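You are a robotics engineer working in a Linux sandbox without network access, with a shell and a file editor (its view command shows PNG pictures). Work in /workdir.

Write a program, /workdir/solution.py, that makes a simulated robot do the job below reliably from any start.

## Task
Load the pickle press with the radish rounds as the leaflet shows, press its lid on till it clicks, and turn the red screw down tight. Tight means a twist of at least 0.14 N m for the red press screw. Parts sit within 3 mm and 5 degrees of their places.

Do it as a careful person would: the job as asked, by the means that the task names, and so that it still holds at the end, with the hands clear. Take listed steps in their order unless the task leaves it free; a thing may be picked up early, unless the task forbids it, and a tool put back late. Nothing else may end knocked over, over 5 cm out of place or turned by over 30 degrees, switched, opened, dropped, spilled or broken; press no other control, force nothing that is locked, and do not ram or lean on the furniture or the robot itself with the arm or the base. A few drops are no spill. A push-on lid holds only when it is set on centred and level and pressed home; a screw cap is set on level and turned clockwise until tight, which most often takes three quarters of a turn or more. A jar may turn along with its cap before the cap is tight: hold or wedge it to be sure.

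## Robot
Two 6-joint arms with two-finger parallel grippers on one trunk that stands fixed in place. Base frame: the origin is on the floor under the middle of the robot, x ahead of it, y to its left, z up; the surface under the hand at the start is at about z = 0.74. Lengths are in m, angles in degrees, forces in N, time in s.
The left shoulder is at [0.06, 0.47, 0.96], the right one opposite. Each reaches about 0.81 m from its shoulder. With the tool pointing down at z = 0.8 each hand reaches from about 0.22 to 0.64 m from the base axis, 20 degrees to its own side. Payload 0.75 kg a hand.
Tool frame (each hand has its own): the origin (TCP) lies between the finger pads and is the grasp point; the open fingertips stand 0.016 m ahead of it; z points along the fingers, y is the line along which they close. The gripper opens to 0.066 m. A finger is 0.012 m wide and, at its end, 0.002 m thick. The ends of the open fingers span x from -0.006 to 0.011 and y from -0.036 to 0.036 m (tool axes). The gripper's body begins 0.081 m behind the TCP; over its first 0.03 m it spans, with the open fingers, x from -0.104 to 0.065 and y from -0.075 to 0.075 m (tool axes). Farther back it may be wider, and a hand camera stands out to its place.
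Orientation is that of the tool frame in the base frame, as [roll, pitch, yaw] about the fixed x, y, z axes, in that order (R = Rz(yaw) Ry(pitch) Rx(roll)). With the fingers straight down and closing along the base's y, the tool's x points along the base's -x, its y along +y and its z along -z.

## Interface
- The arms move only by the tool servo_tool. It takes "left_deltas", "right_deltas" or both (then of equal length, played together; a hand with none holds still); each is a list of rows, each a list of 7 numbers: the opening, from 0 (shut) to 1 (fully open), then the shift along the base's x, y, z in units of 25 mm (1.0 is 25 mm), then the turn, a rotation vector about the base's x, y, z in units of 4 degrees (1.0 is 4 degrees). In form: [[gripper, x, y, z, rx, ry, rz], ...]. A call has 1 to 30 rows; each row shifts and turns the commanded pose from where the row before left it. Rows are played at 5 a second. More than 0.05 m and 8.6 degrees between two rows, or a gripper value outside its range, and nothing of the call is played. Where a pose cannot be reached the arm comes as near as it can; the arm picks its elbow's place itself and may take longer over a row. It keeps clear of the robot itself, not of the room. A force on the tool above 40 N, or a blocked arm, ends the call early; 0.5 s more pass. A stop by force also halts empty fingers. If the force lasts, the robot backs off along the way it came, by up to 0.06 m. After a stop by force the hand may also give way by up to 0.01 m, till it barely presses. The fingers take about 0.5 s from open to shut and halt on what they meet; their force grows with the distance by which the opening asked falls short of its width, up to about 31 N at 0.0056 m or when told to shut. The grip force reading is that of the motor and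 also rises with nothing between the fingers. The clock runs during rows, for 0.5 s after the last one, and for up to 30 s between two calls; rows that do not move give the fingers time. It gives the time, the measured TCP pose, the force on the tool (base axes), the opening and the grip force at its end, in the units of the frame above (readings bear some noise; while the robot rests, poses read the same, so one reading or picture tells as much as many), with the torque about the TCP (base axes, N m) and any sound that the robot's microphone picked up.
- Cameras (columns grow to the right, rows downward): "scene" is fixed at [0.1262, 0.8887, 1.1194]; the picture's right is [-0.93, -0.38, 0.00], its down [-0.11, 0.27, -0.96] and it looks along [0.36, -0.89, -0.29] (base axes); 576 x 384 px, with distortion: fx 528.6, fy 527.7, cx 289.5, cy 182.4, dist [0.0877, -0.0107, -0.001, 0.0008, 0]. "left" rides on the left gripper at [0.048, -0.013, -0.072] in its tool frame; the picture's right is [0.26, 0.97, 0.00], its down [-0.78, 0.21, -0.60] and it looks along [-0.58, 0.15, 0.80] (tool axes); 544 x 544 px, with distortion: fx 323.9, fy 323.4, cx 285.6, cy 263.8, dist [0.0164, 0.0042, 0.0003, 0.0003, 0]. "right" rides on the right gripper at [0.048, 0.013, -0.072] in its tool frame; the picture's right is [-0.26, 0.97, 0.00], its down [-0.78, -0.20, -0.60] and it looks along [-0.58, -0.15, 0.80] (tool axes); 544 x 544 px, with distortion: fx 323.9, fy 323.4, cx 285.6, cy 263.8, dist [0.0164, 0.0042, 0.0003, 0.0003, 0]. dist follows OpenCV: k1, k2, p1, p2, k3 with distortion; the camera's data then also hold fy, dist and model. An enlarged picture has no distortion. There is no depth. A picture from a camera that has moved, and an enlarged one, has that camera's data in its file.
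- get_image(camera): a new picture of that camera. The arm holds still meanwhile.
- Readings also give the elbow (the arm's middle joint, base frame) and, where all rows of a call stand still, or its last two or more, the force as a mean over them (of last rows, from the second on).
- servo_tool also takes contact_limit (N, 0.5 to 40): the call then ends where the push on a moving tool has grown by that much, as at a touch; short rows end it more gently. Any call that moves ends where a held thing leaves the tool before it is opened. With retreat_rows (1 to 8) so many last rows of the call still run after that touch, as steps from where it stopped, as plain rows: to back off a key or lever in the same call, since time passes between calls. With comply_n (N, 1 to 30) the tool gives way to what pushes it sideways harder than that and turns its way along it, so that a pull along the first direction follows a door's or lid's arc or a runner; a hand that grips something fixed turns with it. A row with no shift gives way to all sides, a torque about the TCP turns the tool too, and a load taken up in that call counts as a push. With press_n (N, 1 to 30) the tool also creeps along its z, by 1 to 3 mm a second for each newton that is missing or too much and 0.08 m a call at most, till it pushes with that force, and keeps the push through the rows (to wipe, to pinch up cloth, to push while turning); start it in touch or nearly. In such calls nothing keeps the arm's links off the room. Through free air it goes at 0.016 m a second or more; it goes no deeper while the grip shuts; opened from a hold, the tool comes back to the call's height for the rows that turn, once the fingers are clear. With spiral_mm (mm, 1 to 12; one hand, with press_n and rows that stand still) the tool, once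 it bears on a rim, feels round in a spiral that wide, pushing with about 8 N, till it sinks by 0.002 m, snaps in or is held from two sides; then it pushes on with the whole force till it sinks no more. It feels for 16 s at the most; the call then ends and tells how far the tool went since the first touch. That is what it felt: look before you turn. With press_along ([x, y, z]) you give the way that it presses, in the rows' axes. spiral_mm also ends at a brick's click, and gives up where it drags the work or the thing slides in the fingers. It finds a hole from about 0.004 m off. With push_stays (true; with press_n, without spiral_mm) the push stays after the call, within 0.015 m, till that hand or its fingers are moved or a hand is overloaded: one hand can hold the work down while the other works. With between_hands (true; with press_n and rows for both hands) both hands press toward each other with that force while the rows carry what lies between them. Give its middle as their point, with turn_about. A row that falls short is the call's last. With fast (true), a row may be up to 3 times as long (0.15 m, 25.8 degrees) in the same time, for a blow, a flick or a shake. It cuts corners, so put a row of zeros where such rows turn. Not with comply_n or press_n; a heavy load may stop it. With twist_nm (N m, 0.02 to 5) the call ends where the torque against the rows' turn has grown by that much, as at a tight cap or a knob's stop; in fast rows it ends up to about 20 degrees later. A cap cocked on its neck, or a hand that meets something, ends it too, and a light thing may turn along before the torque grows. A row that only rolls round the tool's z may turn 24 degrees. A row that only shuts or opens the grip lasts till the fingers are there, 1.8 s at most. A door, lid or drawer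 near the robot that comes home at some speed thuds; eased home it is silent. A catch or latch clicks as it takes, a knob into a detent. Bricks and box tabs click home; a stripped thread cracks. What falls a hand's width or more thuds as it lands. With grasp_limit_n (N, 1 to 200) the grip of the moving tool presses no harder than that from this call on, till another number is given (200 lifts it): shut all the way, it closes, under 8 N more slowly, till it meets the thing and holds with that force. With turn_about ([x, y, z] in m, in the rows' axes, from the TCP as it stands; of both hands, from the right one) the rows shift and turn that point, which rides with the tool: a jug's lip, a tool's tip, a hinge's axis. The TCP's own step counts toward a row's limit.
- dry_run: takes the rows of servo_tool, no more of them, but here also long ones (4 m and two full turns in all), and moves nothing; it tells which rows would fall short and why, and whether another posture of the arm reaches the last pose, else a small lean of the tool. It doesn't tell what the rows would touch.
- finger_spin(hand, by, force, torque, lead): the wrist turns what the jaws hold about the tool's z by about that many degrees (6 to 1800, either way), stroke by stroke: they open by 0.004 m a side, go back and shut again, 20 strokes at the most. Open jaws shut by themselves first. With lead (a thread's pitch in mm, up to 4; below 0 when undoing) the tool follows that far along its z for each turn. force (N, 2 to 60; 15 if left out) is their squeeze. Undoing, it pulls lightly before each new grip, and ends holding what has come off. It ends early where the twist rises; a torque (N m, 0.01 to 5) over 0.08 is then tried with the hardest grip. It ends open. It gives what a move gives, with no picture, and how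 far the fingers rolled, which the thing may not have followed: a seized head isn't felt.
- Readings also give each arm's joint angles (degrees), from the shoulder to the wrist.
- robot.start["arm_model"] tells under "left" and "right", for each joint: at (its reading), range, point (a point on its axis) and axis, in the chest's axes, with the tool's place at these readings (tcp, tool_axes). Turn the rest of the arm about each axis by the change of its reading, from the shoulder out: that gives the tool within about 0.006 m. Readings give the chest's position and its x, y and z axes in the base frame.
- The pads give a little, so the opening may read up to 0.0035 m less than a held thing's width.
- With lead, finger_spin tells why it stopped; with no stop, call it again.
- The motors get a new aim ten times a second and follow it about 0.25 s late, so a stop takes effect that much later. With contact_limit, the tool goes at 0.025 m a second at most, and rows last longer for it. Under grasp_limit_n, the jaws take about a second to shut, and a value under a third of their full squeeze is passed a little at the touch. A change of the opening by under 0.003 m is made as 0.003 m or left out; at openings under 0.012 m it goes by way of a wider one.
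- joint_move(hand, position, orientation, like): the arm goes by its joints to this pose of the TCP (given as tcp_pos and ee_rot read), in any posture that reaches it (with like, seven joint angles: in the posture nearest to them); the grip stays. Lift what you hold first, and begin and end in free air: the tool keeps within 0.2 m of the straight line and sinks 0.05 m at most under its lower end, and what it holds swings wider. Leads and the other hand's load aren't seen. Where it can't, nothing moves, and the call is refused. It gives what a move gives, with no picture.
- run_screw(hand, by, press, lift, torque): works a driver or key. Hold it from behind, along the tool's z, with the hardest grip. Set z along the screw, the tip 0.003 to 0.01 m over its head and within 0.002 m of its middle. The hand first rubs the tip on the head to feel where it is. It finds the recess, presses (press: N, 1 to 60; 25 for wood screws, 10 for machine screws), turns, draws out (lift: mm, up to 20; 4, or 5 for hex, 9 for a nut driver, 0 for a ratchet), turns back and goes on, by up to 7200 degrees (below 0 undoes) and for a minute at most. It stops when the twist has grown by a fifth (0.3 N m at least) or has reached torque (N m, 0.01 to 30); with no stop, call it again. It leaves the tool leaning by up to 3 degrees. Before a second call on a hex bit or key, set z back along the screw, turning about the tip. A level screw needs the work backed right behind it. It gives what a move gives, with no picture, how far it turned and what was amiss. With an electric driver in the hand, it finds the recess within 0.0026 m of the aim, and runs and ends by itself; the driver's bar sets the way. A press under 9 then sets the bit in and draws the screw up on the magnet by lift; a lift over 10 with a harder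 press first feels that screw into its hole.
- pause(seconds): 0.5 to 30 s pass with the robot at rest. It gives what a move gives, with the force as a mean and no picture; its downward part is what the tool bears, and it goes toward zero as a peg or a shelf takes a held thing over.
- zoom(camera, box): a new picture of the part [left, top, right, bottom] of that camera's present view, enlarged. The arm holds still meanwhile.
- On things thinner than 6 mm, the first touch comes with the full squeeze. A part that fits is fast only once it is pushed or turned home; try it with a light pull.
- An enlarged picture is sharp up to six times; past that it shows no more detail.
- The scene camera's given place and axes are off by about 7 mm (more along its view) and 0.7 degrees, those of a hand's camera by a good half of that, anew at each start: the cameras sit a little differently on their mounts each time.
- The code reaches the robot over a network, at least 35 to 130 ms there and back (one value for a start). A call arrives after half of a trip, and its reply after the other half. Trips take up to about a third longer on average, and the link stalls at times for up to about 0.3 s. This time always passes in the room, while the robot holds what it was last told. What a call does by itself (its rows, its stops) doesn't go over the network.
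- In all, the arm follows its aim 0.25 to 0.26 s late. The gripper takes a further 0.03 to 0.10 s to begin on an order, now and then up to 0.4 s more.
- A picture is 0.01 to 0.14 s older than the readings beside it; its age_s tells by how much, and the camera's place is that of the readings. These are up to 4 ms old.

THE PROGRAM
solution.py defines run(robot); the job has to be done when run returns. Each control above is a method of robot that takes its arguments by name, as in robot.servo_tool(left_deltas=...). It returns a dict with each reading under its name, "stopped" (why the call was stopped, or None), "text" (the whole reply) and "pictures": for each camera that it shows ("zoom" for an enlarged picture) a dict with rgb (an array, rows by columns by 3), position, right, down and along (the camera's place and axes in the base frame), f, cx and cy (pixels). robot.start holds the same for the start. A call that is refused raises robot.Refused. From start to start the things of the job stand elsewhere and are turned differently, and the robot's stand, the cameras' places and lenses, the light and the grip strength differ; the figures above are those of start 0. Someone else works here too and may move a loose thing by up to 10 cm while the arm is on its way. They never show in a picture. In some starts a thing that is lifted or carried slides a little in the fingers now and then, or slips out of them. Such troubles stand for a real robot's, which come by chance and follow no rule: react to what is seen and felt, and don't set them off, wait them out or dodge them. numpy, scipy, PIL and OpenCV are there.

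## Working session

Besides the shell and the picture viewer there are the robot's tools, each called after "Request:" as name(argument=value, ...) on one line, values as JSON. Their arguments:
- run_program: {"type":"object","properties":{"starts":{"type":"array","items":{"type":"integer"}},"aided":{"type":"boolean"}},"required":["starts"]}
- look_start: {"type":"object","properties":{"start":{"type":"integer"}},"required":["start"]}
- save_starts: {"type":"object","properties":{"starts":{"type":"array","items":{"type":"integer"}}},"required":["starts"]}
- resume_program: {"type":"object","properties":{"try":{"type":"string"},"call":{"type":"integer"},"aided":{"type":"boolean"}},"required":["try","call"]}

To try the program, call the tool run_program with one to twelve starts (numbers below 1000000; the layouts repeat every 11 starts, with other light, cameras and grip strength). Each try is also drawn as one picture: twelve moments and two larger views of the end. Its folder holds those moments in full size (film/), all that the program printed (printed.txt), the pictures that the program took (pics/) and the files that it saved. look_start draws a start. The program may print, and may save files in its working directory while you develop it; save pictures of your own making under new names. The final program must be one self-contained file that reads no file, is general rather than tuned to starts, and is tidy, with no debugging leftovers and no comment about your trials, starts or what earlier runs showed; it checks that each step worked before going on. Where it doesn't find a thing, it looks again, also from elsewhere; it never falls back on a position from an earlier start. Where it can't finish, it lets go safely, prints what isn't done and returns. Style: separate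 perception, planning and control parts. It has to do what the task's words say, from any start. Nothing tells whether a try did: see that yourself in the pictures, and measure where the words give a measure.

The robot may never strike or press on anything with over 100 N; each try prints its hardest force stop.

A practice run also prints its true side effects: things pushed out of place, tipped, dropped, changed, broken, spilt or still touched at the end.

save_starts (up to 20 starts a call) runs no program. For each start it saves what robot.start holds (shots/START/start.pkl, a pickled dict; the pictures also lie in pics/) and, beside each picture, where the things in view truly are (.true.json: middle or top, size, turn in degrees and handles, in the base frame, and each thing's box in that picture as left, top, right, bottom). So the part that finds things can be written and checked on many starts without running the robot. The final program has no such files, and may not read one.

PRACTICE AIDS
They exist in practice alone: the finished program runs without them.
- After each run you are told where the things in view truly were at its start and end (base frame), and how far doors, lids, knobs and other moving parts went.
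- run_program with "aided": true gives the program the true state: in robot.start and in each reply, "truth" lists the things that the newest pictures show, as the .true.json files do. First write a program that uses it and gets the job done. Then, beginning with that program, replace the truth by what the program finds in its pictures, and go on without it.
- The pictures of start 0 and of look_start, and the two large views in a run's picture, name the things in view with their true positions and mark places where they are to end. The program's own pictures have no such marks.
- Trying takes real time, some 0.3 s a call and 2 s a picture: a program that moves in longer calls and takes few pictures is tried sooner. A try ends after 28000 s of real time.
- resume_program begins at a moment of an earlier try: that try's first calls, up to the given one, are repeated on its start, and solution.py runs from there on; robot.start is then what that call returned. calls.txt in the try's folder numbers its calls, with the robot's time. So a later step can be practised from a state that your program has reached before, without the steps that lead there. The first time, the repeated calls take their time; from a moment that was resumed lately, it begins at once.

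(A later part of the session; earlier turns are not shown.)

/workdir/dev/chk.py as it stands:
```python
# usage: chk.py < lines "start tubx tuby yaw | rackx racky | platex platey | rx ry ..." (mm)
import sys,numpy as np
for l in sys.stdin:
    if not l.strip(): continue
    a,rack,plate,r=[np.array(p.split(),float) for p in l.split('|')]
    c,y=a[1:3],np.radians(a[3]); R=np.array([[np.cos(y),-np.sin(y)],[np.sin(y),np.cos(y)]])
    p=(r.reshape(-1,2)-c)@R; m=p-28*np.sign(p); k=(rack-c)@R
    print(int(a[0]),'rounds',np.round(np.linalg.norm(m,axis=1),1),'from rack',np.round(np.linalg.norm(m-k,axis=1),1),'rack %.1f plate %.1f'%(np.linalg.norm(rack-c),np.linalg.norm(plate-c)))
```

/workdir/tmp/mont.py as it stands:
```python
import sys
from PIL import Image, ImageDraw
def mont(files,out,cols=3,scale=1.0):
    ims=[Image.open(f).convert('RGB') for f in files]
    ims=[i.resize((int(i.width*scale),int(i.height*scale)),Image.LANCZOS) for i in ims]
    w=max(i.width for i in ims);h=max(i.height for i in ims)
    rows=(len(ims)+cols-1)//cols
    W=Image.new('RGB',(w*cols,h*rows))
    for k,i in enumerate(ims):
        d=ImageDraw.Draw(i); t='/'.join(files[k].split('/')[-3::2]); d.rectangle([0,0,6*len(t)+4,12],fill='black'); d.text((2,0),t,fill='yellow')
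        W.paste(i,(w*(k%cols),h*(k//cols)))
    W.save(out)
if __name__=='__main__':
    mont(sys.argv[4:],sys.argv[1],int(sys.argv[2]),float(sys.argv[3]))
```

```bash
cd /workdir; python3 dev/chk.py <<'E'
279 446 -50 -93 | 448 -50 | 448 -51 | 417 -76 473 -81
280 460 -54 -92 | 460 -54 | 461 -55 | 433 -26
281 436 -49 -95 | 437 -48 | 437 -48 | 412 -19 467 -23 405 -74
282 492 -99 -8 | 493 -98 | 493 -98 | 516 -130 461 -122
283 461 57 -93 | 462 56 | 461 58 | 431 30 435 86 490 84
284 455 152 -92 | 455 152 | 454 153 | 428 180 480 124 426 125
285 452 101 -92 | 452 102 | 453 101 | 478 73 423 74
286 441 81 -92 | 441 81 | 442 80 | 470 108 413 109
287 441 -42 -97 | 441 -42 | 441 -42 | 465 -73 409 -67
288 447 -37 -88 | 448 -37 | 448 -36 | 418 -11 474 -9
289 444 44 -90 | 445 44 | 445 43 | 472 16 417 73 417 16
E
cmp solution.py tmp/plain_v3.py && cmp solution.py runs/076_start289/solution.py && echo same; grep -n "open(\|pickle\.\|truth\|import " solution.py | grep -v "arm.open\|def open"; grep -n -i "start[ _]*[0-9]\|trial\|earlier run\|debug" solution.py; python3 tmp/mont.py tmp/m.png 4 0.65 runs/076_start*/film/11_*.png
```

```text
279 rounds [0.7 1.7] from rack [1.6 2.2] rack 2.0 plate 2.2
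280 rounds [1.] from rack [1.] rack 0.0 plate 1.4
281 rounds [1.5 0.9 0.8] from rack [1.4 0.6 1.8] rack 1.4 plate 1.4
282 rounds [0.6 1. ] from rack [0.9 0.4] rack 1.4 plate 1.4
283 rounds [0.8 0.7 0.7] from rack [1.6 0.8 2.1] rack 1.4 plate 1.0
284 rounds [1.  2.2 0. ] from rack [1.  2.2 0. ] rack 0.0 plate 1.4
285 rounds [1.4 0. ] from rack [1. 1.] rack 1.0 plate 1.0
286 rounds [0.  1.4] from rack [0.  1.4] rack 0.0 plate 1.4
287 rounds [0.4 1. ] from rack [0.4 1. ] rack 0.0 plate 0.0
288 rounds [1. 1.] from rack [1.4 1.4] rack 1.0 plate 1.4
289 rounds [0.  1.4 1. ] from rack [1. 1. 0.] rack 1.0 plate 1.4
same
15:import collections
16:import functools
17:import itertools
19:import cv2
20:import numpy as np
21:from scipy import ndimage
22:from scipy.spatial import cKDTree
23:from scipy.spatial.transform import Rotation
```

View /workdir/tmp/m.png

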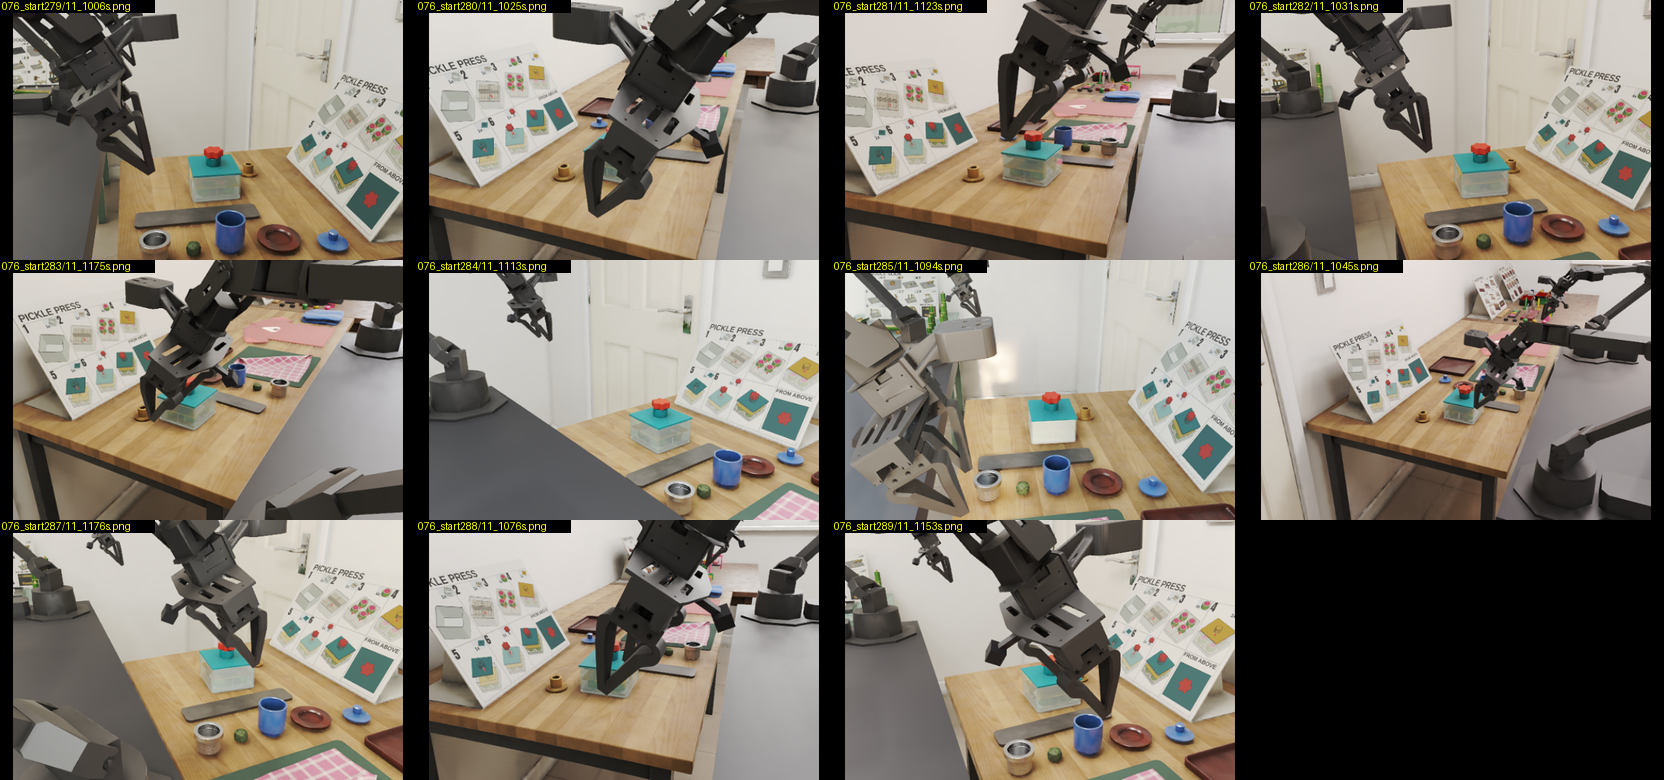

